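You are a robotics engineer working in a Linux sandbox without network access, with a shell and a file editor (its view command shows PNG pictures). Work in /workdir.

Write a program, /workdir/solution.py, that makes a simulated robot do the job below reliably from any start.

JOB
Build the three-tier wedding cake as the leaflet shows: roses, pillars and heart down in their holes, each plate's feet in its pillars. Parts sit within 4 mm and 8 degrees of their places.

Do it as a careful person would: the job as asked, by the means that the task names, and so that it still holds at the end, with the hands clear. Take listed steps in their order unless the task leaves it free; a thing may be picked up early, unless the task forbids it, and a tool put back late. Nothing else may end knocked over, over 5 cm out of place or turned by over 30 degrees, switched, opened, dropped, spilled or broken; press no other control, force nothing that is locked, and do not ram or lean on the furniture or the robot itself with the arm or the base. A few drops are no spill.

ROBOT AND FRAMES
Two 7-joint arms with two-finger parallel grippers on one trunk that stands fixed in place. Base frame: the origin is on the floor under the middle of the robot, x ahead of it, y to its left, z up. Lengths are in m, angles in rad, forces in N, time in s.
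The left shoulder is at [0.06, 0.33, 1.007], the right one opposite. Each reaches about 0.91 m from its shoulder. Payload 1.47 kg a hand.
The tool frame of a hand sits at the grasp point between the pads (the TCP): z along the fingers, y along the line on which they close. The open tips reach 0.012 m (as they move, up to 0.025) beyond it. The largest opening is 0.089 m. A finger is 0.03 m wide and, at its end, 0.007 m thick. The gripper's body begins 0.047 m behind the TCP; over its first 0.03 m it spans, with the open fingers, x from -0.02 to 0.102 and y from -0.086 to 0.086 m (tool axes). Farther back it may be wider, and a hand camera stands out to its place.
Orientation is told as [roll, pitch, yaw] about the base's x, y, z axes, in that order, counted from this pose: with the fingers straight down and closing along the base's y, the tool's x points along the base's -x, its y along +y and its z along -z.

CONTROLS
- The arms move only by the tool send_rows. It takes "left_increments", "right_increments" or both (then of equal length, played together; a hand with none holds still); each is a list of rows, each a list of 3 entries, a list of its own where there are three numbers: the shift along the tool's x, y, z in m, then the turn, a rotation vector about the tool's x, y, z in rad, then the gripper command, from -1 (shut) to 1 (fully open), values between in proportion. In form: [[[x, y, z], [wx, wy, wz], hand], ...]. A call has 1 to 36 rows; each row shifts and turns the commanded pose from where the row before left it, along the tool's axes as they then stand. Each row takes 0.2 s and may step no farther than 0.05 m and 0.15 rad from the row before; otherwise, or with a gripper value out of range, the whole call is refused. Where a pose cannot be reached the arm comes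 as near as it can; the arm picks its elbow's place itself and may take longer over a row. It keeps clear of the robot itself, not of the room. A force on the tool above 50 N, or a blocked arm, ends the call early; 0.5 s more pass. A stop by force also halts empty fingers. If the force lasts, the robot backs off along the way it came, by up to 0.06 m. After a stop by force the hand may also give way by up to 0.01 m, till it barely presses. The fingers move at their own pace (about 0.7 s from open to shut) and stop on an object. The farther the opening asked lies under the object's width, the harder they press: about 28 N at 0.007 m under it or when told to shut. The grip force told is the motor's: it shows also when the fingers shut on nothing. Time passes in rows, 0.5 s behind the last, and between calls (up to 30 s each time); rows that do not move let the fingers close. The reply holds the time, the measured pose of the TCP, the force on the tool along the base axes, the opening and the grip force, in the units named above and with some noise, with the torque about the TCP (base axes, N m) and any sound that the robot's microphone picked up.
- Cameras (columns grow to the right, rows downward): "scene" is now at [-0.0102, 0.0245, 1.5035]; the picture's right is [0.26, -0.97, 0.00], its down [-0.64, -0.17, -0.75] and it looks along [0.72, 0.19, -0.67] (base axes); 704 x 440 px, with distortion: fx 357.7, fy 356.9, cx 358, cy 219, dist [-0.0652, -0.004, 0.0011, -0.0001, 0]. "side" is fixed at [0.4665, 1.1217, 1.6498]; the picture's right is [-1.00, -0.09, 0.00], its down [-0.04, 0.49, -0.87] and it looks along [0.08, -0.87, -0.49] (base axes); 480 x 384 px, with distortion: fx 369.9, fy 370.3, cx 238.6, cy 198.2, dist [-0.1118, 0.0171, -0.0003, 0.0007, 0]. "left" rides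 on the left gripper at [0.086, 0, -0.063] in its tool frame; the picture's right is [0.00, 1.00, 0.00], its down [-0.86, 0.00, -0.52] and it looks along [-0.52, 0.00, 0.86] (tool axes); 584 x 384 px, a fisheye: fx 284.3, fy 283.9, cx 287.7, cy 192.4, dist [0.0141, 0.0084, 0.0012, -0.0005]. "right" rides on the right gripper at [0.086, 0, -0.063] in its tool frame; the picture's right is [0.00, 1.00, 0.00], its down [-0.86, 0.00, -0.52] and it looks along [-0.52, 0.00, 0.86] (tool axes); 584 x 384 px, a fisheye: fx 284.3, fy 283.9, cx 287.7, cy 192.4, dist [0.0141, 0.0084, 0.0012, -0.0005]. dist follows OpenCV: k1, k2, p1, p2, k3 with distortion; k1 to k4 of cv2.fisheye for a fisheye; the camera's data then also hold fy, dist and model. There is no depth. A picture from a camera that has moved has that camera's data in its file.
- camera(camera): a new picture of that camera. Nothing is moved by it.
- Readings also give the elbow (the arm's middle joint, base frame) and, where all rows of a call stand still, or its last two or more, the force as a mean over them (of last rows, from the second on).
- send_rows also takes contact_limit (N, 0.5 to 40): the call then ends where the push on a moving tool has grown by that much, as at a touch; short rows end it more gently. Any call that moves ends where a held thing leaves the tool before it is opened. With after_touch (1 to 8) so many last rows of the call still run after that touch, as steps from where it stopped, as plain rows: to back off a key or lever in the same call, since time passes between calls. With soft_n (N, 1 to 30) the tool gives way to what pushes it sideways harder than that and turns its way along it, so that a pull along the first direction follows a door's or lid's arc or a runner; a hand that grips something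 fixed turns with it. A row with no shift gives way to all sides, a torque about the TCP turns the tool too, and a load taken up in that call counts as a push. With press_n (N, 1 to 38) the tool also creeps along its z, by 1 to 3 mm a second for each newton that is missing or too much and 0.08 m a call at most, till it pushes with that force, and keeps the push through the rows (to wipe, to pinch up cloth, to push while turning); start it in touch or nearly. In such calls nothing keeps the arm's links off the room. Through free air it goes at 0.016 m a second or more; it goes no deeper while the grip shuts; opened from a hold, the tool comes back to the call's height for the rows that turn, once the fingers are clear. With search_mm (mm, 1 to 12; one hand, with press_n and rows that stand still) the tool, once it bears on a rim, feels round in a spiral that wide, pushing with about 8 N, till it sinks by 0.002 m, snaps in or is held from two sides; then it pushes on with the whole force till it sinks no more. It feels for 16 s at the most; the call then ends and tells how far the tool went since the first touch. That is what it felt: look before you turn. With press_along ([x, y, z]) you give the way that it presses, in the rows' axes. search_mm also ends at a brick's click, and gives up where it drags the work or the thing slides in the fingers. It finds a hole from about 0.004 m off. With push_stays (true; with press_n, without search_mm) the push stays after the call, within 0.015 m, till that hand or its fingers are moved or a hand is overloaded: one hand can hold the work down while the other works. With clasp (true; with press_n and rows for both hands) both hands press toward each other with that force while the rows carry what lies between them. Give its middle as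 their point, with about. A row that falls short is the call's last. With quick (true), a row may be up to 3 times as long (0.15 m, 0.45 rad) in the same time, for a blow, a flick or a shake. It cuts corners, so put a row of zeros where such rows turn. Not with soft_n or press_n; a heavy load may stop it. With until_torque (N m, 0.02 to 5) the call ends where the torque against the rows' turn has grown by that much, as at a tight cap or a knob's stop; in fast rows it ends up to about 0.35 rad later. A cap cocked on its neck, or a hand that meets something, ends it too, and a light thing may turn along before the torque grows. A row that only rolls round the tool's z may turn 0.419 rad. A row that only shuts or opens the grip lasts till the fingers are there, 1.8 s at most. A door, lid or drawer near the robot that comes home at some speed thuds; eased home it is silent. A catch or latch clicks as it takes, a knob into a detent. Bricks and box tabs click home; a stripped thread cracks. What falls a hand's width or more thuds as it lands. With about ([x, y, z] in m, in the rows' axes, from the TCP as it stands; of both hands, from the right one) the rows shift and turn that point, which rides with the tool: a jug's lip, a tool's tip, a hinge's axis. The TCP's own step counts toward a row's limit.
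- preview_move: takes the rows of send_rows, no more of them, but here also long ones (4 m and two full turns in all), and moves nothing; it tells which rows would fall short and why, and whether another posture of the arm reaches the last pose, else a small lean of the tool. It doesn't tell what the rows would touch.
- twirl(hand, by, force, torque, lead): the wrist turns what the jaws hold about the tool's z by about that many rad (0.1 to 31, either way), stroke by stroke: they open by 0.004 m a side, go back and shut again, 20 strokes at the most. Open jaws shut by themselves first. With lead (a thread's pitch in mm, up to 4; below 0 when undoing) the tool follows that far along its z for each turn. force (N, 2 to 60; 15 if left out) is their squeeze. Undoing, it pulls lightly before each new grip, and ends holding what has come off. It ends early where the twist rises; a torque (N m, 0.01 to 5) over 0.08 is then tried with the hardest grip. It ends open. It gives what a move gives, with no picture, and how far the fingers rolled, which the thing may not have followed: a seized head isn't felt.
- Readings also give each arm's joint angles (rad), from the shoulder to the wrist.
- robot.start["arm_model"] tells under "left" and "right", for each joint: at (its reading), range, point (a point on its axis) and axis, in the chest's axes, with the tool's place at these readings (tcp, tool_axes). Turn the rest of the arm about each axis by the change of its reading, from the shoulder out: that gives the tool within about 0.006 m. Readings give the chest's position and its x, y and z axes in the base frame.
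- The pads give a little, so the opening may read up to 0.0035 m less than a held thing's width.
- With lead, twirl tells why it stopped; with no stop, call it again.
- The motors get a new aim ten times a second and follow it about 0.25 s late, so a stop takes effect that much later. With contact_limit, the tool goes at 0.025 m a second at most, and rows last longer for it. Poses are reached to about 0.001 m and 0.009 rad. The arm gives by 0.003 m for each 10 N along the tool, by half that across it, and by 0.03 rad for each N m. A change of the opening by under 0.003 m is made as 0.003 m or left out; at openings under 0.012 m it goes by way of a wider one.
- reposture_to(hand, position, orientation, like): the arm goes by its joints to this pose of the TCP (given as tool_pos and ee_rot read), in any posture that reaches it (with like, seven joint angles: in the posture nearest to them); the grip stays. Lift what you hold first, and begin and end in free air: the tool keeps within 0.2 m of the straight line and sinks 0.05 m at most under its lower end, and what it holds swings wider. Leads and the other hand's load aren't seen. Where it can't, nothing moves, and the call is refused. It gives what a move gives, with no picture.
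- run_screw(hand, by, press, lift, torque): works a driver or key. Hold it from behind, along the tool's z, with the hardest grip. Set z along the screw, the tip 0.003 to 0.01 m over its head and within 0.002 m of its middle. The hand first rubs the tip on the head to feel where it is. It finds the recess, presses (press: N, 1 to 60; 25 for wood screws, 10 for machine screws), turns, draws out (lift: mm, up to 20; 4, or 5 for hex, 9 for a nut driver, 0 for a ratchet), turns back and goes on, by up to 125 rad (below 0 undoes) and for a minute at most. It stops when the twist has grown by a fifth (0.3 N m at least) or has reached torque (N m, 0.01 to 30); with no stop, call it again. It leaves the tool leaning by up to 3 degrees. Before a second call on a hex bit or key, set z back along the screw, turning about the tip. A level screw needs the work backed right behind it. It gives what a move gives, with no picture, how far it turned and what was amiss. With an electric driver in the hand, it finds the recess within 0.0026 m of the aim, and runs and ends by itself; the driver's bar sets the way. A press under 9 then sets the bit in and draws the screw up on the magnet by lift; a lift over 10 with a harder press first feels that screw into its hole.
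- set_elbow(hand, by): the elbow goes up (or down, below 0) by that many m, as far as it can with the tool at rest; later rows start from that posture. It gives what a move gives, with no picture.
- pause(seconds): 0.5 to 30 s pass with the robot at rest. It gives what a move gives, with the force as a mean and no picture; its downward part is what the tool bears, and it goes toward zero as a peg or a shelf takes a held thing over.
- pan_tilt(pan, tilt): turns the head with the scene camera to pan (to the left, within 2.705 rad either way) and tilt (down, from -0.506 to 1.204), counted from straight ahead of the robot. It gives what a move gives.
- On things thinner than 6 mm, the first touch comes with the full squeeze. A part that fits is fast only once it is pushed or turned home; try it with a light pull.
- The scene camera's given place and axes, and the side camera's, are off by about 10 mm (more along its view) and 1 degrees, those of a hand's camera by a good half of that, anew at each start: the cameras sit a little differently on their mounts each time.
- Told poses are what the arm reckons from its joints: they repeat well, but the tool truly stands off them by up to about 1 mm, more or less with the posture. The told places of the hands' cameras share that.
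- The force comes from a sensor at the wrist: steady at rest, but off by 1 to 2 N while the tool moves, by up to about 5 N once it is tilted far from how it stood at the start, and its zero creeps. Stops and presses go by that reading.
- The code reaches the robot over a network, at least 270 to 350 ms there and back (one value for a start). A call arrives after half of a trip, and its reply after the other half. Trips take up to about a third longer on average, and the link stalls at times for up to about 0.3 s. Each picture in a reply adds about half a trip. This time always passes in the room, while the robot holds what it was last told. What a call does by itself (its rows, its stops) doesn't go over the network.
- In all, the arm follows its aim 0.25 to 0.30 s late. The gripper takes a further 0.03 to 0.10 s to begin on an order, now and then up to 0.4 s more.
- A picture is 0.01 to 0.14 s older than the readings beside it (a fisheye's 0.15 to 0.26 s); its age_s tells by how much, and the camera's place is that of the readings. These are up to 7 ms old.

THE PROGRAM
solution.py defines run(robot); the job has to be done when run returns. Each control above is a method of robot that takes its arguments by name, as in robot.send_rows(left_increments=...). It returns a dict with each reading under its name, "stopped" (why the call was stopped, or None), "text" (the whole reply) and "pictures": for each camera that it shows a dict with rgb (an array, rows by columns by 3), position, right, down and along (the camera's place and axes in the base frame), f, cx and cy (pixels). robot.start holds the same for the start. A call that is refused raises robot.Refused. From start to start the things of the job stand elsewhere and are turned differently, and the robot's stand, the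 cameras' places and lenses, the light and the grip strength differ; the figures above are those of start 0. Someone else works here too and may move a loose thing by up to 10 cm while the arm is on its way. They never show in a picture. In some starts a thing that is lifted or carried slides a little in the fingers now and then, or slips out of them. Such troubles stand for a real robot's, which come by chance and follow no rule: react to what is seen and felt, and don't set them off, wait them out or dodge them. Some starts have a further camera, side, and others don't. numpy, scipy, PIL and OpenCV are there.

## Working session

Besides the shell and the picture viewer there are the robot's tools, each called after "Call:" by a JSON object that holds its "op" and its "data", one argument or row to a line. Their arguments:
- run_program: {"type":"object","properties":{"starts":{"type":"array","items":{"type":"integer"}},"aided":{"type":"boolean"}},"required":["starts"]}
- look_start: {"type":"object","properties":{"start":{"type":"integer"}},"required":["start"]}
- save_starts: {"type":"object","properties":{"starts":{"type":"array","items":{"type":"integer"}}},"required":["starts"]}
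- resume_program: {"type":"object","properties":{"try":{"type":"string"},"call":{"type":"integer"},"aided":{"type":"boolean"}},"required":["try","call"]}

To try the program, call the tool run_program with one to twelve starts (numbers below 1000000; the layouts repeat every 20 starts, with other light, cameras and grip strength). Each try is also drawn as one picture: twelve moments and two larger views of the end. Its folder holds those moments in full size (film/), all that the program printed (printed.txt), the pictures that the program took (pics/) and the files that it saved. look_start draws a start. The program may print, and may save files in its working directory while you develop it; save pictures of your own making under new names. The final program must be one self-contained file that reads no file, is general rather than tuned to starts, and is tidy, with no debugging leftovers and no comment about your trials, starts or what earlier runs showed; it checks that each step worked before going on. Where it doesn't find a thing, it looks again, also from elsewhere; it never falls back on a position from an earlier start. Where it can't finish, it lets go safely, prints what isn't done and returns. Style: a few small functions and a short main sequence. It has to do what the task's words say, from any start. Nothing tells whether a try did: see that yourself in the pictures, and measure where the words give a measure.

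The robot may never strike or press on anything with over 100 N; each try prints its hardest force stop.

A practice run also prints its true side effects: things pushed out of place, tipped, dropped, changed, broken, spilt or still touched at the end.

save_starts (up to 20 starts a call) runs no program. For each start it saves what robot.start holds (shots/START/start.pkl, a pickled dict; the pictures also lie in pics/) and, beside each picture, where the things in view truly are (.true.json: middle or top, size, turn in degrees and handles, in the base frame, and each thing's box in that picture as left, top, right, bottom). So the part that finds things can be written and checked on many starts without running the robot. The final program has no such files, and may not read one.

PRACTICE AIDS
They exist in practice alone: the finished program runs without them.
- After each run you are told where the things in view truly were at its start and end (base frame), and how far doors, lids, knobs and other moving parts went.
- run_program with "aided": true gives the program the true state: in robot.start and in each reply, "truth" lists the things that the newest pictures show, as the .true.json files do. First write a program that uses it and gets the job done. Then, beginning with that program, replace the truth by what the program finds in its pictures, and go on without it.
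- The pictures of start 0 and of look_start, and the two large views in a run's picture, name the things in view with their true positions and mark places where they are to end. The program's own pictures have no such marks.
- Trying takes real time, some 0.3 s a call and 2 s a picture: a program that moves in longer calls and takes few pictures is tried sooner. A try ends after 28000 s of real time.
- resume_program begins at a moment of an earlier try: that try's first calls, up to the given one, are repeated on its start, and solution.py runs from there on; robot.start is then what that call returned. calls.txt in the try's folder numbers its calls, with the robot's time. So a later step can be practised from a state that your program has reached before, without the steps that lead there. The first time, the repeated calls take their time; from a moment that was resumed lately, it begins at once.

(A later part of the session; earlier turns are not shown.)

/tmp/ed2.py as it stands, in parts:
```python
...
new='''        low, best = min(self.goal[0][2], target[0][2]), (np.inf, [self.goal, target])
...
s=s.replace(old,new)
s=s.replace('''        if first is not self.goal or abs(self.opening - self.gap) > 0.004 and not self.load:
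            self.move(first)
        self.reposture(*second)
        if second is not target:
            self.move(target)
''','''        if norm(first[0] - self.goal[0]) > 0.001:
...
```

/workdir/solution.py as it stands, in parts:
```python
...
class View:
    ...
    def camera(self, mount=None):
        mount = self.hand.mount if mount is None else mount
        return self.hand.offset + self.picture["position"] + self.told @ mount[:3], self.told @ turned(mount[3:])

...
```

Call:
{"op": "resume_program", "data": {
  "try": "077_start186240",
  "call": 433,
  "aided": true
}}

```text
start 186240: the program ran to its end; ended at 751 s after 1 calls; force stops 0; side effects: none; picture: runs/080_start186240/film.png
truly, at the start (base frame, m): bottom cake tier middle [0.777, 0.056, 0.779], turned -90.0 degrees; pink sugar rose middle [0.626, -0.348, 0.762], turned -90.0 degrees; pink sugar rose middle [0.626, -0.288, 0.762], turned -90.0 degrees; pink sugar rose middle [0.626, -0.228, 0.762], turned -90.0 degrees; pink sugar rose middle [0.627, -0.168, 0.762], turned -90.0 degrees; large red sugar rose middle [0.627, -0.108, 0.765], turned -90.0 degrees; long pillar middle [0.683, 0.232, 0.783], turned -90.0 degrees; long pillar middle [0.683, 0.294, 0.783], turned -90.0 degrees; long pillar middle [0.683, 0.356, 0.783], turned -90.0 degrees; long pillar middle [0.683, 0.418, 0.783], turned -90.0 degrees; middle cake tier middle [0.823, 0.321, 0.79], turned -90.0 degrees; small yellow sugar rose middle [0.696, -0.348, 0.76], turned -90.0 degrees; small yellow sugar rose middle [0.696, -0.288, 0.76], turned -90.0 degrees; small yellow sugar rose middle [0.696, -0.228, 0.76], turned -90.0 degrees; small yellow sugar rose middle [0.697, -0.168, 0.76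], turned -90.0 degrees; short pillar middle [0.618, 0.232, 0.773], turned -90.0 degrees
truly, at the end (base frame, m): bottom cake tier middle [0.777, 0.056, 0.779], turned -90.0 degrees; pink sugar rose middle [0.699, 0.057, 0.822], turned -90.0 degrees; pink sugar rose middle [0.778, -0.022, 0.822], turned -91.0 degrees; pink sugar rose middle [0.778, 0.136, 0.822], turned -91.0 degrees; pink sugar rose middle [0.857, 0.057, 0.822], turned -90.0 degrees; large red sugar rose middle [0.778, 0.057, 0.825], turned -90.0 degrees; long pillar middle [0.814, 0.019, 0.843], turned -90.0 degrees; long pillar middle [0.814, 0.093, 0.843], turned -88.0 degrees; long pillar middle [0.74, 0.019, 0.843], turned -92.0 degrees; long pillar middle [0.739, 0.095, 0.843], turned -102.0 degrees; middle cake tier middle [0.756, 0.048, 0.913], turned -113.0 degrees; small yellow sugar rose middle [0.708, 0.068, 0.945], turned -118.0 degrees; small yellow sugar rose middle [0.735, -0.001, 0.945], turned -113.0 degrees; small yellow sugar rose middle [0.777, 0.095, 0.946], turned -112.0 degrees; small yellow sugar rose middle [0.804, 0.027, 0.945], turned -116.0 degrees; short pillar middle [0.77, 0.014, 0.958], turned -127.0 degrees
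clock 750.9 R [0.7944, -0.0708, 0.9925] [-0.492, 1.799, 1.833, 1.665, 0.244, -0.578, -0.525] elbow [0.338, -0.4221, 0.9539] []
bottom cake tier [0.777, 0.056, 0.779] -90.0 0
middle cake tier [0.756, 0.048, 0.913] -113.0 1
```

Call:
{"op": "resume_program", "data": {
  "try": "077_start186240",
  "call": 431,
  "aided": true
}}

```text
start 186240: the program ran to its end; ended at 748 s after 1 calls; force stops 0; side effects: none; picture: runs/081_start186240/film.png
truly, at the start (base frame, m): bottom cake tier middle [0.777, 0.056, 0.779], turned -90.0 degrees; pink sugar rose middle [0.626, -0.348, 0.762], turned -90.0 degrees; pink sugar rose middle [0.626, -0.288, 0.762], turned -90.0 degrees; pink sugar rose middle [0.626, -0.228, 0.762], turned -90.0 degrees; pink sugar rose middle [0.627, -0.168, 0.762], turned -90.0 degrees; large red sugar rose middle [0.627, -0.108, 0.765], turned -90.0 degrees; long pillar middle [0.683, 0.232, 0.783], turned -90.0 degrees; long pillar middle [0.683, 0.294, 0.783], turned -90.0 degrees; long pillar middle [0.683, 0.356, 0.783], turned -90.0 degrees; long pillar middle [0.683, 0.418, 0.783], turned -90.0 degrees; middle cake tier middle [0.823, 0.321, 0.79], turned -90.0 degrees; small yellow sugar rose middle [0.696, -0.348, 0.76], turned -90.0 degrees; small yellow sugar rose middle [0.696, -0.288, 0.76], turned -90.0 degrees; small yellow sugar rose middle [0.696, -0.228, 0.76], turned -90.0 degrees; small yellow sugar rose middle [0.697, -0.168, 0.76], turned -90.0 degrees; short pillar middle [0.618, 0.232, 0.773], turned -90.0 degrees
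truly, at the end (base frame, m): bottom cake tier middle [0.777, 0.056, 0.779], turned -90.0 degrees; pink sugar rose middle [0.699, 0.057, 0.822], turned -90.0 degrees; pink sugar rose middle [0.778, -0.022, 0.822], turned -91.0 degrees; pink sugar rose middle [0.778, 0.136, 0.822], turned -91.0 degrees; pink sugar rose middle [0.857, 0.057, 0.822], turned -90.0 degrees; large red sugar rose middle [0.778, 0.057, 0.825], turned -90.0 degrees; long pillar middle [0.814, 0.019, 0.843], turned -90.0 degrees; long pillar middle [0.814, 0.093, 0.843], turned -88.0 degrees; long pillar middle [0.74, 0.019, 0.843], turned -92.0 degrees; long pillar middle [0.739, 0.095, 0.843], turned -102.0 degrees; middle cake tier middle [0.756, 0.048, 0.913], turned -113.0 degrees; small yellow sugar rose middle [0.708, 0.068, 0.945], turned -118.0 degrees; small yellow sugar rose middle [0.735, -0.001, 0.945], turned -113.0 degrees; small yellow sugar rose middle [0.777, 0.095, 0.946], turned -112.0 degrees; small yellow sugar rose middle [0.804, 0.027, 0.945], turned -116.0 degrees; short pillar middle [0.77, 0.014, 0.958], turned -127.0 degrees
clock 747.8 R [0.7945, -0.0706, 0.9925] [-0.492, 1.799, 1.834, 1.665, 0.246, -0.578, -0.525] elbow [0.338, -0.4221, 0.9539] []
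bottom cake tier [0.777, 0.056, 0.779] -90.0 0
middle cake tier [0.756, 0.048, 0.913] -113.0 1
```

Call:
{"op": "resume_program", "data": {
  "try": "071_start186240",
  "call": 430,
  "aided": true
}}

```text
start 186240: the program ran to its end; ended at 747 s after 1 calls; force stops 0; side effects: none; picture: runs/082_start186240/film.png
truly, at the start (base frame, m): bottom cake tier middle [0.777, 0.056, 0.779], turned -90.0 degrees; pink sugar rose middle [0.626, -0.348, 0.762], turned -90.0 degrees; pink sugar rose middle [0.626, -0.288, 0.762], turned -90.0 degrees; pink sugar rose middle [0.626, -0.228, 0.762], turned -90.0 degrees; pink sugar rose middle [0.627, -0.168, 0.762], turned -90.0 degrees; large red sugar rose middle [0.627, -0.108, 0.765], turned -90.0 degrees; long pillar middle [0.683, 0.232, 0.783], turned -90.0 degrees; long pillar middle [0.683, 0.294, 0.783], turned -90.0 degrees; long pillar middle [0.683, 0.356, 0.783], turned -90.0 degrees; long pillar middle [0.683, 0.418, 0.783], turned -90.0 degrees; middle cake tier middle [0.823, 0.321, 0.79], turned -90.0 degrees; small yellow sugar rose middle [0.696, -0.348, 0.76], turned -90.0 degrees; small yellow sugar rose middle [0.696, -0.288, 0.76], turned -90.0 degrees; small yellow sugar rose middle [0.696, -0.228, 0.76], turned -90.0 degrees; small yellow sugar rose middle [0.697, -0.168, 0.76], turned -90.0 degrees; short pillar middle [0.618, 0.232, 0.773], turned -90.0 degrees
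truly, at the end (base frame, m): bottom cake tier middle [0.777, 0.056, 0.779], turned -90.0 degrees; pink sugar rose middle [0.699, 0.057, 0.822], turned -90.0 degrees; pink sugar rose middle [0.778, -0.022, 0.822], turned -91.0 degrees; pink sugar rose middle [0.778, 0.136, 0.822], turned -91.0 degrees; pink sugar rose middle [0.857, 0.057, 0.822], turned -90.0 degrees; large red sugar rose middle [0.778, 0.057, 0.825], turned -90.0 degrees; long pillar middle [0.814, 0.019, 0.843], turned -90.0 degrees; long pillar middle [0.814, 0.093, 0.843], turned -88.0 degrees; long pillar middle [0.74, 0.019, 0.843], turned -92.0 degrees; long pillar middle [0.739, 0.095, 0.843], turned -102.0 degrees; middle cake tier middle [0.756, 0.048, 0.913], turned -113.0 degrees; small yellow sugar rose middle [0.708, 0.068, 0.945], turned -118.0 degrees; small yellow sugar rose middle [0.735, -0.001, 0.945], turned -113.0 degrees; small yellow sugar rose middle [0.777, 0.095, 0.946], turned -112.0 degrees; small yellow sugar rose middle [0.804, 0.027, 0.945], turned -116.0 degrees; short pillar middle [0.77, 0.014, 0.958], turned -127.0 degrees
clock 746.4 R [0.7948, -0.0706, 0.9924] [-0.492, 1.799, 1.833, 1.665, 0.246, -0.578, -0.525] elbow [0.338, -0.422, 0.9537] []
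bottom cake tier [0.777, 0.056, 0.779] -90.0 0
middle cake tier [0.756, 0.048, 0.913] -113.0 1
```

View /workdir/runs/082_start186240/film.png

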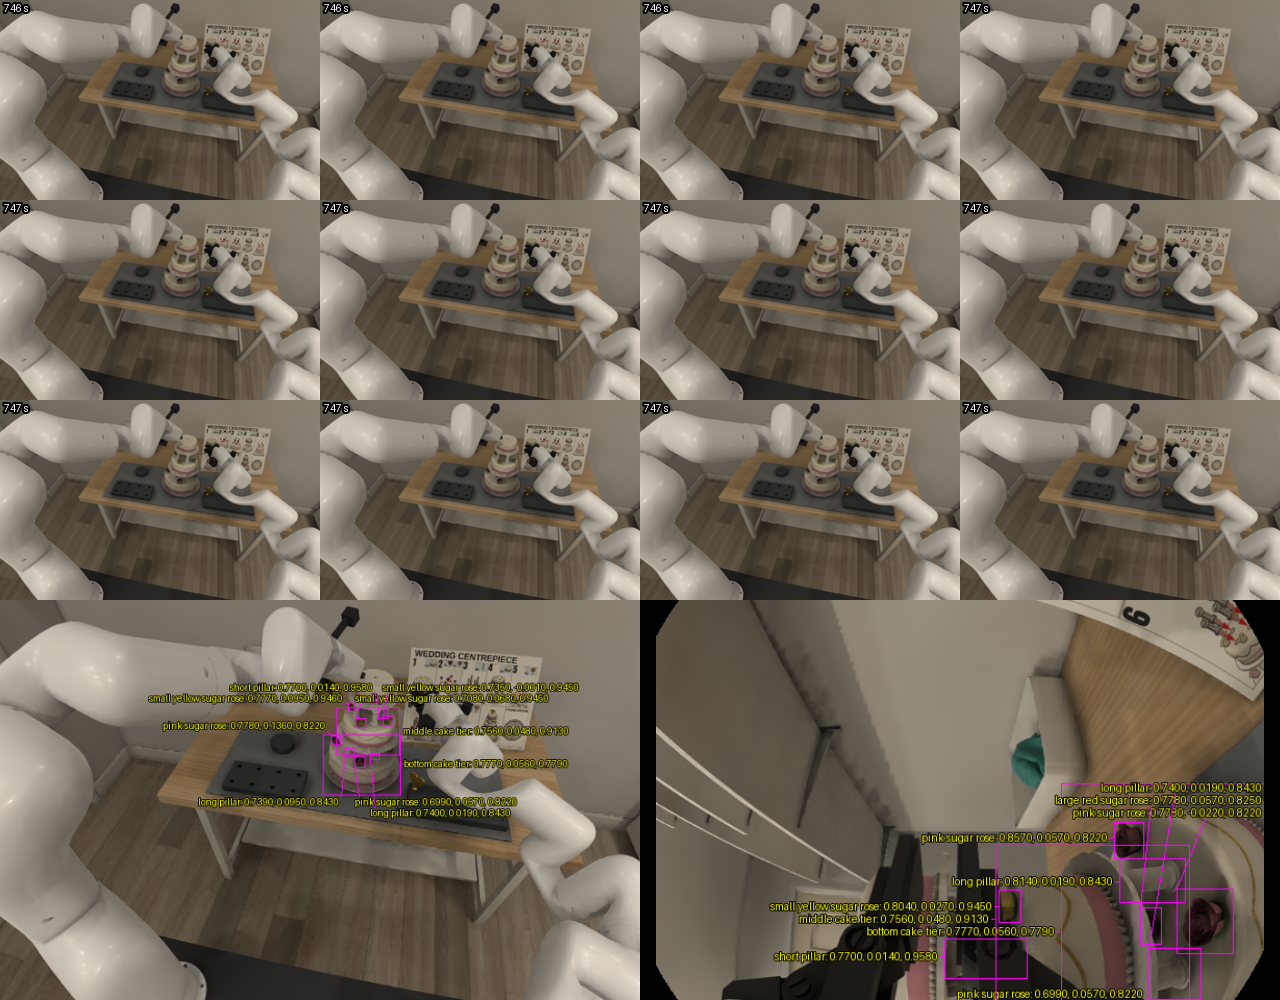

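```bash
cd /workdir; ls runs/071_start186240/film runs/082_start186240/film; paste <(cut -c1-40 runs/071_start186240/calls.txt) <(cut -c1-40 runs/082_start186240/calls.txt) | awk 'NR%20==0' ; grep -n "===\|CHECKPOINT" runs/071_start186240/log.txt | cut -c1-150; head -30 runs/071_start186240/solution.py | head -3; tail -20 runs/071_start186240/solution.py | cut -c1-200
```

```text
runs/071_start186240/film:
00_0s.png
01_35s.png
02_59s.png
03_100s.png
04_143s.png
05_200s.png
06_250s.png
07_346s.png
08_479s.png
09_623s.png
10_695s.png
11_797s.png

runs/082_start186240/film:
00_746s.png
01_746s.png
02_746s.png
03_747s.png
04_747s.png
05_747s.png
06_747s.png
07_747s.png
08_747s.png
09_747s.png
10_747s.png
11_747s.png
20 34.9 s send_rows	20 34.9 s send_rows
40 62.2 s camera	40 62.2 s camera
60 96.5 s camera	60 96.5 s camera
80 128.9 s send_rows	80 128.9 s send_rows
100 162.1 s camera	100 162.1 s camera
120 196.7 s send_rows	120 196.7 s send_rows
140 233.6 s camera	140 233.6 s camera
160 267.1 s camera	160 267.1 s camera
180 304.4 s send_rows	180 304.4 s send_rows
200 342.3 s send_rows	200 342.3 s send_rows
220 381.1 s send_rows	220 381.1 s send_rows
240 416.6 s send_rows	240 416.6 s send_rows
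260 450.6 s reposture_to	260 450.6 s reposture_to
280 480.9 s camera	280 480.9 s camera
300 517.2 s camera	300 517.2 s camera
320 557.7 s reposture_to	320 557.7 s reposture_to
340 590.3 s reposture_to	340 590.3 s reposture_to
360 625.7 s send_rows	360 625.7 s send_rows
380 666.6 s send_rows	380 666.6 s send_rows
400 698.8 s camera	400 698.8 s camera
420 737.4 s send_rows	420 737.4 s send_rows
440 767.5 s send_rows	
86:=== peg pink rose [ 0.628  -0.1635  0.7622] -> [0.8567 0.0568 0.8222]
113:=== peg pink rose [ 0.628  -0.2265  0.7622] -> [0.778  0.136  0.8222]
137:=== peg red rose [ 0.628  -0.111   0.7622] -> [0.7777 0.057  0.8222]
162:=== peg pink rose [ 0.628  -0.2865  0.7622] -> [ 0.7775 -0.022   0.8222]
187:=== peg pink rose [ 0.628  -0.348   0.7622] -> [0.6987 0.0573 0.8222]
211:CHECKPOINT pink rose 245.3
212:=== peg long pillar [0.682  0.2325 0.7622] -> [0.8144 0.0202 0.8222]
239:=== peg long pillar [0.6835 0.294  0.7622] -> [0.8146 0.0937 0.8222]
263:=== peg long pillar [0.6835 0.3555 0.7622] -> [0.7409 0.0204 0.8222]
287:=== peg long pillar [0.6835 0.4185 0.7622] -> [0.7411 0.0939 0.8222]
311:CHECKPOINT long pillar 374.2
312:=== tier middle tier
362:CHECKPOINT middle tier 439.8
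363:=== peg yellow rose [ 0.6985 -0.1665  0.7622] -> [0.8298 0.0565 0.9482]
391:=== peg yellow rose [ 0.6985 -0.2265  0.7622] -> [0.7777 0.1085 0.9482]
415:=== peg yellow rose [ 0.6985 -0.288   0.7622] -> [0.7779 0.0045 0.9482]
439:=== peg yellow rose [ 0.6985 -0.348   0.7622] -> [0.7258 0.0564 0.9482]
463:CHECKPOINT yellow rose 569.1
464:=== peg short pillar [0.6175 0.2325 0.7622] -> [0.8033 0.0311 0.9482]
491:=== peg short pillar [0.6175 0.294  0.7622] -> [0.8032 0.082  0.9482]
515:=== peg short pillar [0.6175 0.3555 0.7622] -> [0.7524 0.031  0.9482]
542:=== peg short pillar [0.619  0.4185 0.7622] -> [0.7523 0.0819 0.9482]
566:CHECKPOINT short pillar 698.5
567:=== tier top tier
613:CHECKPOINT top tier 749.4
614:=== peg heart [ 0.6955 -0.1095  0.7622] -> [0.7777 0.0554 1.0502]
643:CHECKPOINT heart 786.4
"""Builds the three-tier wedding cake of the leaflet with two arms and their hand cameras."""
from collections import namedtuple
from contextlib import suppress
    sc.stands = [s for s in sc.stands if s[2] != 0.035] + [(*t.at[:2], t.kind.riser, sc.mat + RISER_HEIGHT) for t in sc.tiers.values() if not t.placed]  # DEV
    hands, reply = [], robot.pause(seconds=0.5)  # DEV
    for name, (mount, offset, white, opening, arm) in zip(("left", "right"), d["hands"]):  # DEV
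        h = Hand.__new__(Hand); h.robot, h.name, h.scene, h.mount, h.offset, h.white, h.opening = robot, name, sc, mount, offset, white, opening  # DEV
        h.calibrated = True; h.arm = Arm.__new__(Arm); h.arm.__dict__ = arm; h.side = h.arm.side; h.load, h.load_points = None, np.zeros((0, 3)); h.read(reply); h.goal = h.pose; hands.append(h)  # DEV
    return hands  # DEV
def run_resumed(robot):  # DEV
    hands = resumed(robot); scene = hands[0].scene  # DEV
    for attempt in range(ATTEMPTS):  # DEV
        try:  # DEV
            if attempt: survey(hands, scene, attempt)  # DEV
            build(hands, scene); break  # DEV
        except (Trouble, robot.Refused) as trouble:  # DEV
            print("Trouble:", trouble); log("TROUBLE", trouble)  # DEV
            for hand in hands: hand.look()  # DEV
            robot.camera(camera="scene")  # DEV
        finally:  # DEV
            withdraw(robot, hands)  # DEV
    report(scene)  # DEV
ATTEMPTS = 2
```

```bash
cd /workdir; python -c "
from PIL import Image, ImageDraw
import glob
fs=['00_569s','01_600s','03_632s','04_666s','06_702s','08_741s']
ims=[Image.open('runs/077_start186240/film/%s.png'%f) for f in fs]
print(ims[0].size)
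W,H=ims[0].size
out=Image.new('RGB',(1500,900))
for i,(im,f) in enumerate(zip(ims,fs)):
    c=im.crop((int(W*.42),int(H*.05),int(W*.42)+int(W*.28),int(H*.05)+int(W*.252))).resize((500,450),Image.LANCZOS)
    ImageDraw.Draw(c).text((5,5),f,fill='yellow')
    out.paste(c,((i%3)*500,(i//3)*450))
out.save('dev/m.png')
"; paste <(cut -c1-40 runs/071_start186240/calls.txt) <(cut -c1-40 runs/077_start186240/calls.txt) | sed -n '322,402p' | awk '{d=$2-$6; if (NR==1 || d-p>0.15 || p-d>0.15) print $0, d; p=d}'
```

```text
(640, 400)
322 559.4 s camera	322 559.4 s camera 0
346 602.3 s send_rows	346 602.5 s send_rows -0.2
353 613.5 s send_rows	353 613.4 s send_rows 0.1
356 617.7 s send_rows	356 616.9 s send_rows 0.8
357 621.5 s reposture_to	357 619.9 s reposture_to 1.6
365 636.9 s send_rows	365 634.4 s send_rows 2.5
367 641.1 s send_rows	367 638.7 s send_rows 2.4
373 652.5 s reposture_to	373 649.7 s reposture_to 2.8
375 656.8 s reposture_to	375 653.2 s reposture_to 3.6
386 677.1 s send_rows	386 673.1 s send_rows 4
```

View /workdir/dev/m.png

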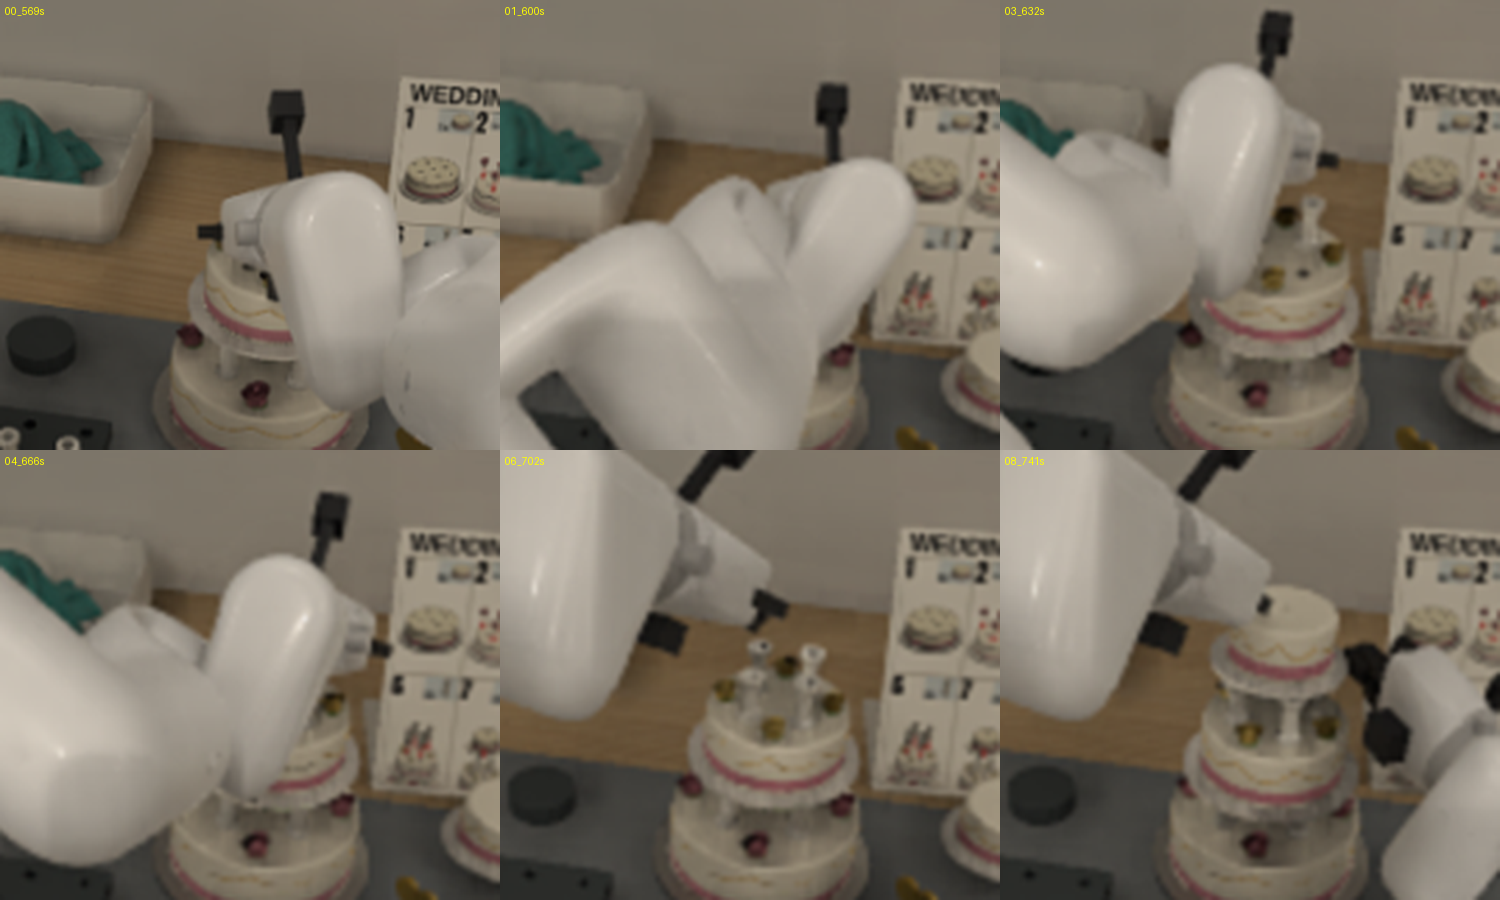

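```bash
cd /workdir; sed -n 567,613p runs/071_start186240/log.txt | cut -c1-230; sed -n 398,430p runs/071_start186240/calls.txt | tr '\n' ';'
```

```text
=== tier top tier
right reposture [ 0.7185 -0.2226  0.8878] err [ 0.4215  0.5548 -0.3317] q [ 0.13  0.51  0.05  2.11  0.08 -0.39 -0.08] dq 0.08 gap 0.038 t 700.7 
right rows 1 at [ 0.7176 -0.2233  0.8881] err [-0.4785 -0.1452 -0.0317] q [ 0.13  0.51  0.05  2.12  0.08 -0.39 -0.08] F [-0.3  0.1  0. ] gap 0.038 t 701.8 G 0.1 
right rows 1 at [ 0.7176 -0.2233  0.888 ] err [-0.2393 -0.0726 -0.1158] q [ 0.13  0.51  0.05  2.12  0.08 -0.39 -0.08] F [-0.4  0.3 -0.2] gap 0.0 t 703.2 G 22.4 
left rows 1 at [0.7551 0.0791 1.0624] err [-0.5074 -0.398   0.1371] q [ 1.14  0.59 -0.92  1.7   0.08  0.13  0.47] F [0.8 1.9 0.2] gap 0.0344 t 704.3 G 0.0 
left reposture [0.6655 0.0993 1.1128] err [ 0.0735  0.0035 -0.2938] q [ 0.4   0.05 -0.03  2.   -0.    0.18  0.  ] dq 0.03 gap 0.0344 t 706.5 
left rows 1 at [0.6655 0.0993 1.1127] err [ 0.0735  0.0035 -0.3938] q [ 0.4   0.05 -0.04  2.   -0.    0.18  0.  ] F [0.7 1.4 0.3] gap 0.0344 t 707.5 G 0.1 
left rows 1 at [0.6655 0.0993 1.1127] err [ 0.0367  0.0018 -0.1969] q [ 0.4   0.05 -0.04  2.   -0.    0.18  0.  ] F [0.3 1.6 0.2] gap 0.0 t 708.9 G 19.7 
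   picture 97 left
sockets 0.8635 [ 0.  0. 46.]
   picture 98 right
garland 0.0025 0.2785
measured top tier [ 0.8364 -0.2034  0.8202] [0.     0.     0.1151] 1 0.0
right rows 1 at [ 0.7176 -0.2232  0.888 ] err [-0.2393  0.0274 -0.1158] q [ 0.13  0.51  0.05  2.12  0.08 -0.39 -0.08] F [-0.4  0.4 -0.2] gap 0.0269 t 711.1 G 0.0 
right reposture [ 0.7874 -0.2599  0.88  ] err [-0.189   0.0786 -0.2616] q [-0.4   0.76  0.62  1.77  0.42 -0.12 -0.12] dq 0.01 gap 0.0269 t 712.9 
right reposture [ 0.8573 -0.2959  0.8729] err [-0.0388  0.8298  0.4926] q [-0.39  0.99  0.61  1.33  0.74  0.2   0.1 ] dq 0.01 gap 0.0269 t 714.4 
right rows 1 at [ 0.857  -0.2964  0.8724] err [-0.3388  0.3298 -0.0074] q [-0.39  0.99  0.61  1.33  0.74  0.2   0.09] F [-0.3  0.  -0.2] gap 0.0269 t 715.5 G 0.1 
right rows 7 at [ 0.8575 -0.2966  0.7729] err [0.1612 0.1298 0.4926] q [-0.42  1.24  0.72  1.23  0.74  0.11 -0.09] F [-0.5  0.4 -0.4] gap 0.0269 t 717.8 G 0.0 
right rows 9 at [ 0.8433 -0.2735  0.773 ] err [0.269  0.3325 0.5926] q [-0.44  1.22  0.78  1.32  0.76  0.02 -0.13] F [ 0.1 -0.2 -0.2] gap 0.0269 t 720.5 G 0.0 
   picture 99 right
right rows 1 at [ 0.8459 -0.2754  0.778 ] err [ 2.7345 -1.7338  5.2963] q [-0.45  1.23  0.8   1.32  0.76  0.01 -0.14] F [ 2.6 -0.7  4.2] gap 0.0084 t 722.3 G 27.9 
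right rows 12 at [ 0.838  -0.2717  0.7951] err [-0.0244  0.745   0.0496] q [-0.8   1.82  1.49  1.48  0.3  -0.19 -0.75] F [-0.3  0.4 -0.1] gap 0.004 t 726.4 G 25.6 
right rows 8 at [ 0.8376 -0.2775  0.8161] err [ 0.2113 -0.1419 -0.1635] q [-0.85  2.    1.65  1.48  0.3  -0.06 -0.74] F [-0.4  0.2 -2.1] gap 0.004 t 728.8 G 25.9 
right rows 33 at [ 0.787  -0.0251  1.0193] err [ 0.6259 -0.0812 -0.8818] q [-0.41  1.71  1.82  1.6   0.31 -0.56 -0.51] F [-0.2  0.1 -2. ] gap 0.004 t 737.4 G 26.2 
   picture 100 right
   picture 101 left
garland 0.0022 4.0924
measured top tier [0.7725 0.0515 1.0733] [0.     0.     4.1589] 1 0.0
  held [-69.3 -54.3  35.3]
right rows 4 at [ 0.7867 -0.0202  1.0079] err [ 0.1808  0.7318 -0.8052] q [-0.34  1.79  1.88  1.59  0.21 -0.66 -0.53] F [-0.2  0.3 -1.7] gap 0.004 t 740.0 G 26.0 
   picture 102 left
garland 0.0023 -0.6179
measured top tier [0.7775 0.0572 1.0619] [ 0.      0.     -0.5514] 1 0.0
  held [-69.3 -54.5  34.9]
right rows 1 at [ 0.788  -0.0217  1.0083] err [ 0.2611 -0.557  -0.3663] q [-0.35  1.79  1.88  1.59  0.22 -0.65 -0.53] F [-0.2  0.1 -1.9] gap 0.004 t 741.4 G 26.0 
right rows 16 at [ 0.7876 -0.0212  0.9949] err [-0.2695  0.2215  1.4169] q [-0.35  1.83  1.88  1.6   0.18 -0.64 -0.52] F [-0.6  0.3  0.4] gap 0.004 t 745.5 G 26.2 
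tier down -1.5831
right rows 1 at [ 0.7875 -0.021   0.9939] err [-0.3695  0.4215  0.4169] q [-0.35  1.82  1.87  1.6   0.18 -0.64 -0.52] F [-0.3  0.1 -0.1] gap 0.0141 t 746.7 G 0.0 
   picture 103 left
garland 0.0022 -0.1699
measured top tier [0.7777 0.0554 1.0502] [ 0.      0.     -0.1035] 1 0.0
tier error [-0.1106 -1.1293  0.0001]
right rows 7 at [ 0.7934 -0.0702  0.9941] err [-0.8664  0.8106  0.6169] q [-0.49  1.8   1.83  1.67  0.24 -0.58 -0.52] F [-0.3  0.   0. ] gap 0.0141 t 749.4 G 0.0 
   picture 104 left
garland 0.0023 0.0008
measured top tier [0.7778 0.0553 1.0502] [ 0.      0.     -0.1027] 1 0.0
CHECKPOINT top tier 749.4
398 696.3 s send_rows;399 698.5 s send_rows;400 698.8 s camera;401 700.7 s reposture_to;402 701.8 s send_rows;403 703.2 s send_rows;404 704.3 s send_rows;405 706.5 s reposture_to;406 707.5 s send_rows;407 708.9 s send_rows;408 709.2 s camera;409 709.7 s camera;410 711.1 s send_rows;411 712.9 s reposture_to;412 714.4 s reposture_to;413 715.5 s send_rows;414 717.8 s send_rows;415 720.5 s send_rows;416 720.8 s camera;417 722.3 s send_rows;418 726.4 s send_rows;419 728.8 s send_rows;420 737.4 s send_rows;421 737.7 s camera;422 738.1 s camera;423 740.0 s send_rows;424 740.2 s camera;425 741.4 s send_rows;426 745.5 s send_rows;427 746.7 s send_rows;428 747.0 s camera;429 749.4 s send_rows;430 749.7 s camera;
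```

Call:
{"op": "resume_program", "data": {
  "try": "071_start186240",
  "call": 419,
  "aided": true
}}

```text
start 186240: the program ran to its end; ended at 728 s after 1 calls; force stops 0; side effects: tier top is still touched; picture: runs/083_start186240/film.png
truly, at the start (base frame, m): bottom cake tier middle [0.777, 0.056, 0.779], turned -90.0 degrees; pink sugar rose middle [0.626, -0.348, 0.762], turned -90.0 degrees; pink sugar rose middle [0.626, -0.288, 0.762], turned -90.0 degrees; pink sugar rose middle [0.626, -0.228, 0.762], turned -90.0 degrees; pink sugar rose middle [0.627, -0.168, 0.762], turned -90.0 degrees; large red sugar rose middle [0.627, -0.108, 0.765], turned -90.0 degrees; long pillar middle [0.683, 0.232, 0.783], turned -90.0 degrees; long pillar middle [0.683, 0.294, 0.783], turned -90.0 degrees; long pillar middle [0.683, 0.356, 0.783], turned -90.0 degrees; long pillar middle [0.683, 0.418, 0.783], turned -90.0 degrees; middle cake tier middle [0.823, 0.321, 0.79], turned -90.0 degrees; small yellow sugar rose middle [0.696, -0.348, 0.76], turned -90.0 degrees; small yellow sugar rose middle [0.696, -0.288, 0.76], turned -90.0 degrees; small yellow sugar rose middle [0.696, -0.228, 0.76], turned -90.0 degrees; small yellow sugar rose middle [0.697, -0.168, 0.76], turned -90.0 degrees; short pillar middle [0.618, 0.232, 0.773], turned -90.0 degrees
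truly, at the end (base frame, m): bottom cake tier middle [0.777, 0.056, 0.779], turned -90.0 degrees; pink sugar rose middle [0.699, 0.057, 0.822], turned -90.0 degrees; pink sugar rose middle [0.778, -0.022, 0.822], turned -91.0 degrees; pink sugar rose middle [0.778, 0.136, 0.822], turned -91.0 degrees; pink sugar rose middle [0.857, 0.057, 0.822], turned -90.0 degrees; large red sugar rose middle [0.778, 0.057, 0.825], turned -90.0 degrees; long pillar middle [0.814, 0.019, 0.843], turned -90.0 degrees; long pillar middle [0.815, 0.093, 0.843], turned -90.0 degrees; long pillar middle [0.741, 0.019, 0.843], turned -91.0 degrees; long pillar middle [0.741, 0.093, 0.843], turned -90.0 degrees; middle cake tier middle [0.778, 0.055, 0.913], turned -90.0 degrees; small yellow sugar rose middle [0.726, 0.055, 0.945], turned -90.0 degrees; small yellow sugar rose middle [0.778, 0.004, 0.945], turned -90.0 degrees; small yellow sugar rose middle [0.778, 0.107, 0.945], turned -87.0 degrees; small yellow sugar rose middle [0.83, 0.055, 0.945], turned -91.0 degrees; short pillar middle [0.803, 0.03, 0.958], turned -104.0 degrees
clock 726.9 R [0.838, -0.2775, 0.8155] [-0.85, 1.997, 1.655, 1.475, 0.347, -0.059, -0.785] elbow [0.277, -0.497, 0.8897] []
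bottom cake tier [0.777, 0.056, 0.779] -90.0 0
middle cake tier [0.778, 0.055, 0.913] -90.0 0
```

Call:
{"op": "resume_program", "data": {
  "try": "071_start186240",
  "call": 420,
  "aided": true
}}

```text
start 186240: the program ran to its end; ended at 735 s after 1 calls; force stops 0; side effects: tier top is still touched; picture: runs/084_start186240/film.png
truly, at the start (base frame, m): bottom cake tier middle [0.777, 0.056, 0.779], turned -90.0 degrees; pink sugar rose middle [0.626, -0.348, 0.762], turned -90.0 degrees; pink sugar rose middle [0.626, -0.288, 0.762], turned -90.0 degrees; pink sugar rose middle [0.626, -0.228, 0.762], turned -90.0 degrees; pink sugar rose middle [0.627, -0.168, 0.762], turned -90.0 degrees; large red sugar rose middle [0.627, -0.108, 0.765], turned -90.0 degrees; long pillar middle [0.683, 0.232, 0.783], turned -90.0 degrees; long pillar middle [0.683, 0.294, 0.783], turned -90.0 degrees; long pillar middle [0.683, 0.356, 0.783], turned -90.0 degrees; long pillar middle [0.683, 0.418, 0.783], turned -90.0 degrees; middle cake tier middle [0.823, 0.321, 0.79], turned -90.0 degrees; small yellow sugar rose middle [0.696, -0.348, 0.76], turned -90.0 degrees; small yellow sugar rose middle [0.696, -0.288, 0.76], turned -90.0 degrees; small yellow sugar rose middle [0.696, -0.228, 0.76], turned -90.0 degrees; small yellow sugar rose middle [0.697, -0.168, 0.76], turned -90.0 degrees; short pillar middle [0.618, 0.232, 0.773], turned -90.0 degrees
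truly, at the end (base frame, m): bottom cake tier middle [0.777, 0.056, 0.779], turned -90.0 degrees; pink sugar rose middle [0.699, 0.057, 0.822], turned -90.0 degrees; pink sugar rose middle [0.778, -0.022, 0.822], turned -91.0 degrees; pink sugar rose middle [0.778, 0.136, 0.822], turned -91.0 degrees; pink sugar rose middle [0.857, 0.057, 0.822], turned -90.0 degrees; long pillar middle [0.814, 0.019, 0.843], turned -90.0 degrees; long pillar middle [0.815, 0.093, 0.843], turned -90.0 degrees; long pillar middle [0.741, 0.019, 0.843], turned -91.0 degrees; long pillar middle [0.741, 0.093, 0.843], turned -90.0 degrees; middle cake tier middle [0.778, 0.055, 0.913], turned -90.0 degrees; small yellow sugar rose middle [0.726, 0.055, 0.945], turned -90.0 degrees; small yellow sugar rose middle [0.778, 0.004, 0.945], turned -90.0 degrees; small yellow sugar rose middle [0.778, 0.107, 0.945], turned -87.0 degrees; small yellow sugar rose middle [0.83, 0.055, 0.945], turned -91.0 degrees; short pillar middle [0.803, 0.03, 0.958], turned -104.0 degrees; short pillar middle [0.803, 0.08, 0.958], turned -90.0 degrees
clock 734.8 R [0.7877, -0.0242, 1.0174] [-0.405, 1.717, 1.833, 1.602, 0.309, -0.562, -0.515] elbow [0.348, -0.398, 0.9777] []
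bottom cake tier [0.777, 0.056, 0.779] -90.0 0
middle cake tier [0.778, 0.055, 0.913] -90.0 0
```

```bash
cd /workdir; cat > src/x19.py <<'E'
def run(robot):
    s = robot.start
    print("clock", s["clock"], "R", s["right_tool_pos"], s["right_ee_rot"], "F", s["right_force"], "gap", s["right_finger_gap"], s.get("stopped"))
    for cam in ("left", "right"):
        for t in robot.camera(camera=cam).get("truth", []):
            if "tier" in t["name"] and "bottom" not in t["name"]: print(cam, t["name"], t["centre"], t["yaw"], t.get("tilt"))
E
cp src/x19.py solution.py
```

```text
(no output)
```

Call:
{"op": "resume_program", "data": {
  "try": "071_start186240",
  "call": 425,
  "aided": true
}}

```text
start 186240: the program ran to its end; ended at 740 s after 2 calls; force stops 0; side effects: tier top is still touched; picture: runs/085_start186240/film.png
truly, at the start (base frame, m): bottom cake tier middle [0.777, 0.056, 0.779], turned -90.0 degrees; pink sugar rose middle [0.626, -0.348, 0.762], turned -90.0 degrees; pink sugar rose middle [0.626, -0.288, 0.762], turned -90.0 degrees; pink sugar rose middle [0.626, -0.228, 0.762], turned -90.0 degrees; pink sugar rose middle [0.627, -0.168, 0.762], turned -90.0 degrees; large red sugar rose middle [0.627, -0.108, 0.765], turned -90.0 degrees; long pillar middle [0.683, 0.232, 0.783], turned -90.0 degrees; long pillar middle [0.683, 0.294, 0.783], turned -90.0 degrees; long pillar middle [0.683, 0.356, 0.783], turned -90.0 degrees; long pillar middle [0.683, 0.418, 0.783], turned -90.0 degrees; middle cake tier middle [0.823, 0.321, 0.79], turned -90.0 degrees; small yellow sugar rose middle [0.696, -0.348, 0.76], turned -90.0 degrees; small yellow sugar rose middle [0.696, -0.288, 0.76], turned -90.0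 degrees; small yellow sugar rose middle [0.696, -0.228, 0.76], turned -90.0 degrees; small yellow sugar rose middle [0.697, -0.168, 0.76], turned -90.0 degrees; short pillar middle [0.618, 0.232, 0.773], turned -90.0 degrees
truly, at the end (base frame, m): bottom cake tier middle [0.777, 0.056, 0.779], turned -90.0 degrees; pink sugar rose middle [0.699, 0.057, 0.822], turned -90.0 degrees; pink sugar rose middle [0.778, -0.022, 0.822], turned -91.0 degrees; pink sugar rose middle [0.778, 0.136, 0.822], turned -91.0 degrees; pink sugar rose middle [0.857, 0.057, 0.822], turned -90.0 degrees; long pillar middle [0.814, 0.019, 0.843], turned -90.0 degrees; long pillar middle [0.815, 0.093, 0.843], turned -90.0 degrees; long pillar middle [0.741, 0.019, 0.843], turned -91.0 degrees; long pillar middle [0.741, 0.093, 0.843], turned -90.0 degrees; middle cake tier middle [0.778, 0.055, 0.913], turned -90.0 degrees; small yellow sugar rose middle [0.726, 0.055, 0.945], turned -90.0 degrees; small yellow sugar rose middle [0.778, 0.004, 0.945], turned -90.0 degrees; small yellow sugar rose middle [0.778, 0.107, 0.945], turned -87.0 degrees; small yellow sugar rose middle [0.83, 0.055, 0.945], turned -91.0 degrees; short pillar middle [0.803, 0.03, 0.958], turned -104.0 degrees; short pillar middle [0.803, 0.08, 0.958], turned -90.0 degrees
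clock 739.0 R [0.788, -0.021, 1.0068] [-1.573, 0.0, 2.173] F [0.0, 0.2, -2.0] gap 0.004 None
left middle cake tier [0.778, 0.055, 0.913] -90.0 0
right middle cake tier [0.778, 0.055, 0.913] -90.0 0
```

Call:
{"op": "resume_program", "data": {
  "try": "071_start186240",
  "call": 427,
  "aided": true
}}

```text
start 186240: the program ran to its end; ended at 745 s after 2 calls; force stops 0; side effects: none; picture: runs/086_start186240/film.png
truly, at the start (base frame, m): bottom cake tier middle [0.777, 0.056, 0.779], turned -90.0 degrees; pink sugar rose middle [0.626, -0.348, 0.762], turned -90.0 degrees; pink sugar rose middle [0.626, -0.288, 0.762], turned -90.0 degrees; pink sugar rose middle [0.626, -0.228, 0.762], turned -90.0 degrees; pink sugar rose middle [0.627, -0.168, 0.762], turned -90.0 degrees; large red sugar rose middle [0.627, -0.108, 0.765], turned -90.0 degrees; long pillar middle [0.683, 0.232, 0.783], turned -90.0 degrees; long pillar middle [0.683, 0.294, 0.783], turned -90.0 degrees; long pillar middle [0.683, 0.356, 0.783], turned -90.0 degrees; long pillar middle [0.683, 0.418, 0.783], turned -90.0 degrees; middle cake tier middle [0.823, 0.321, 0.79], turned -90.0 degrees; small yellow sugar rose middle [0.696, -0.348, 0.76], turned -90.0 degrees; small yellow sugar rose middle [0.696, -0.288, 0.76], turned -90.0 degrees; small yellow sugar rose middle [0.696, -0.228, 0.76], turned -90.0 degrees; small yellow sugar rose middle [0.697, -0.168, 0.76], turned -90.0 degrees; short pillar middle [0.618, 0.232, 0.773], turned -90.0 degrees
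truly, at the end (base frame, m): bottom cake tier middle [0.777, 0.056, 0.779], turned -90.0 degrees; pink sugar rose middle [0.699, 0.057, 0.822], turned -90.0 degrees; pink sugar rose middle [0.778, -0.022, 0.822], turned -91.0 degrees; pink sugar rose middle [0.778, 0.136, 0.822], turned -91.0 degrees; pink sugar rose middle [0.857, 0.057, 0.822], turned -90.0 degrees; long pillar middle [0.814, 0.019, 0.843], turned -90.0 degrees; long pillar middle [0.815, 0.093, 0.843], turned -90.0 degrees; long pillar middle [0.741, 0.019, 0.843], turned -91.0 degrees; long pillar middle [0.741, 0.093, 0.843], turned -90.0 degrees; middle cake tier middle [0.778, 0.055, 0.913], turned -90.0 degrees; small yellow sugar rose middle [0.726, 0.055, 0.945], turned -90.0 degrees; small yellow sugar rose middle [0.778, 0.004, 0.945], turned -90.0 degrees; small yellow sugar rose middle [0.778, 0.107, 0.945], turned -87.0 degrees; small yellow sugar rose middle [0.83, 0.055, 0.945], turned -91.0 degrees; short pillar middle [0.804, 0.03, 0.958], turned -104.0 degrees; short pillar middle [0.803, 0.08, 0.958], turned -90.0 degrees
clock 744.3 R [0.7879, -0.0206, 0.9925] [-1.569, 0.004, 2.173] F [-0.1, 0.1, -0.4] gap 0.0141 None
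left middle cake tier [0.778, 0.055, 0.913] -90.0 0
right middle cake tier [0.778, 0.055, 0.913] -90.0 0
```

```bash
cd /workdir; python -c "
from PIL import Image, ImageDraw
import glob
fs=['runs/077_start186240/film/08_741s.png']+[sorted(glob.glob('runs/%s_start186240/film/*'%r))[-1] for r in ('084','085','086','082')]+['runs/077_start186240/film/06_702s.png']
out=Image.new('RGB',(1500,1000))
for i,f in enumerate(fs):
    im=Image.open(f)
    c=im.crop((330,50,450,170)).resize((500,500),Image.LANCZOS)
    ImageDraw.Draw(c).text((5,5),f[5:8]+f[-12:],fill='yellow')
    out.paste(c,((i%3)*500,(i//3)*500))
out.save('dev/m.png')
"; ls runs/078_start186240 runs/078_start186240/film runs/082_start186240/pics; sed -n 398,430p runs/077_start186240/calls.txt | tr '\n' ';'
```

```text
runs/078_start186240:
calls.txt
film
film.png
pics
printed.txt
solution.py

runs/078_start186240/film:
00_746s.png
01_746s.png
02_746s.png
03_773s.png
04_773s.png
05_773s.png
06_773s.png
07_773s.png
08_773s.png
09_774s.png
10_774s.png
11_774s.png

runs/082_start186240/pics:
486_left.json
486_left.png
487_scene.json
487_scene.png
398 692.3 s send_rows;399 694.6 s send_rows;400 694.8 s camera;401 696.8 s reposture_to;402 697.8 s send_rows;403 699.2 s send_rows;404 700.5 s send_rows;405 702.5 s reposture_to;406 703.5 s send_rows;407 704.9 s send_rows;408 705.2 s camera;409 705.7 s camera;410 707.1 s send_rows;411 709.7 s reposture_to;412 711.2 s reposture_to;413 712.2 s send_rows;414 714.6 s send_rows;415 718.1 s send_rows;416 718.3 s camera;417 719.7 s send_rows;418 723.0 s send_rows;419 725.4 s send_rows;420 733.2 s send_rows;421 733.5 s camera;422 734.0 s camera;423 735.8 s send_rows;424 736.0 s camera;425 737.2 s send_rows;426 741.3 s send_rows;427 743.3 s send_rows;428 743.6 s camera;429 746.0 s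 send_rows;430 746.4 s camera;
```

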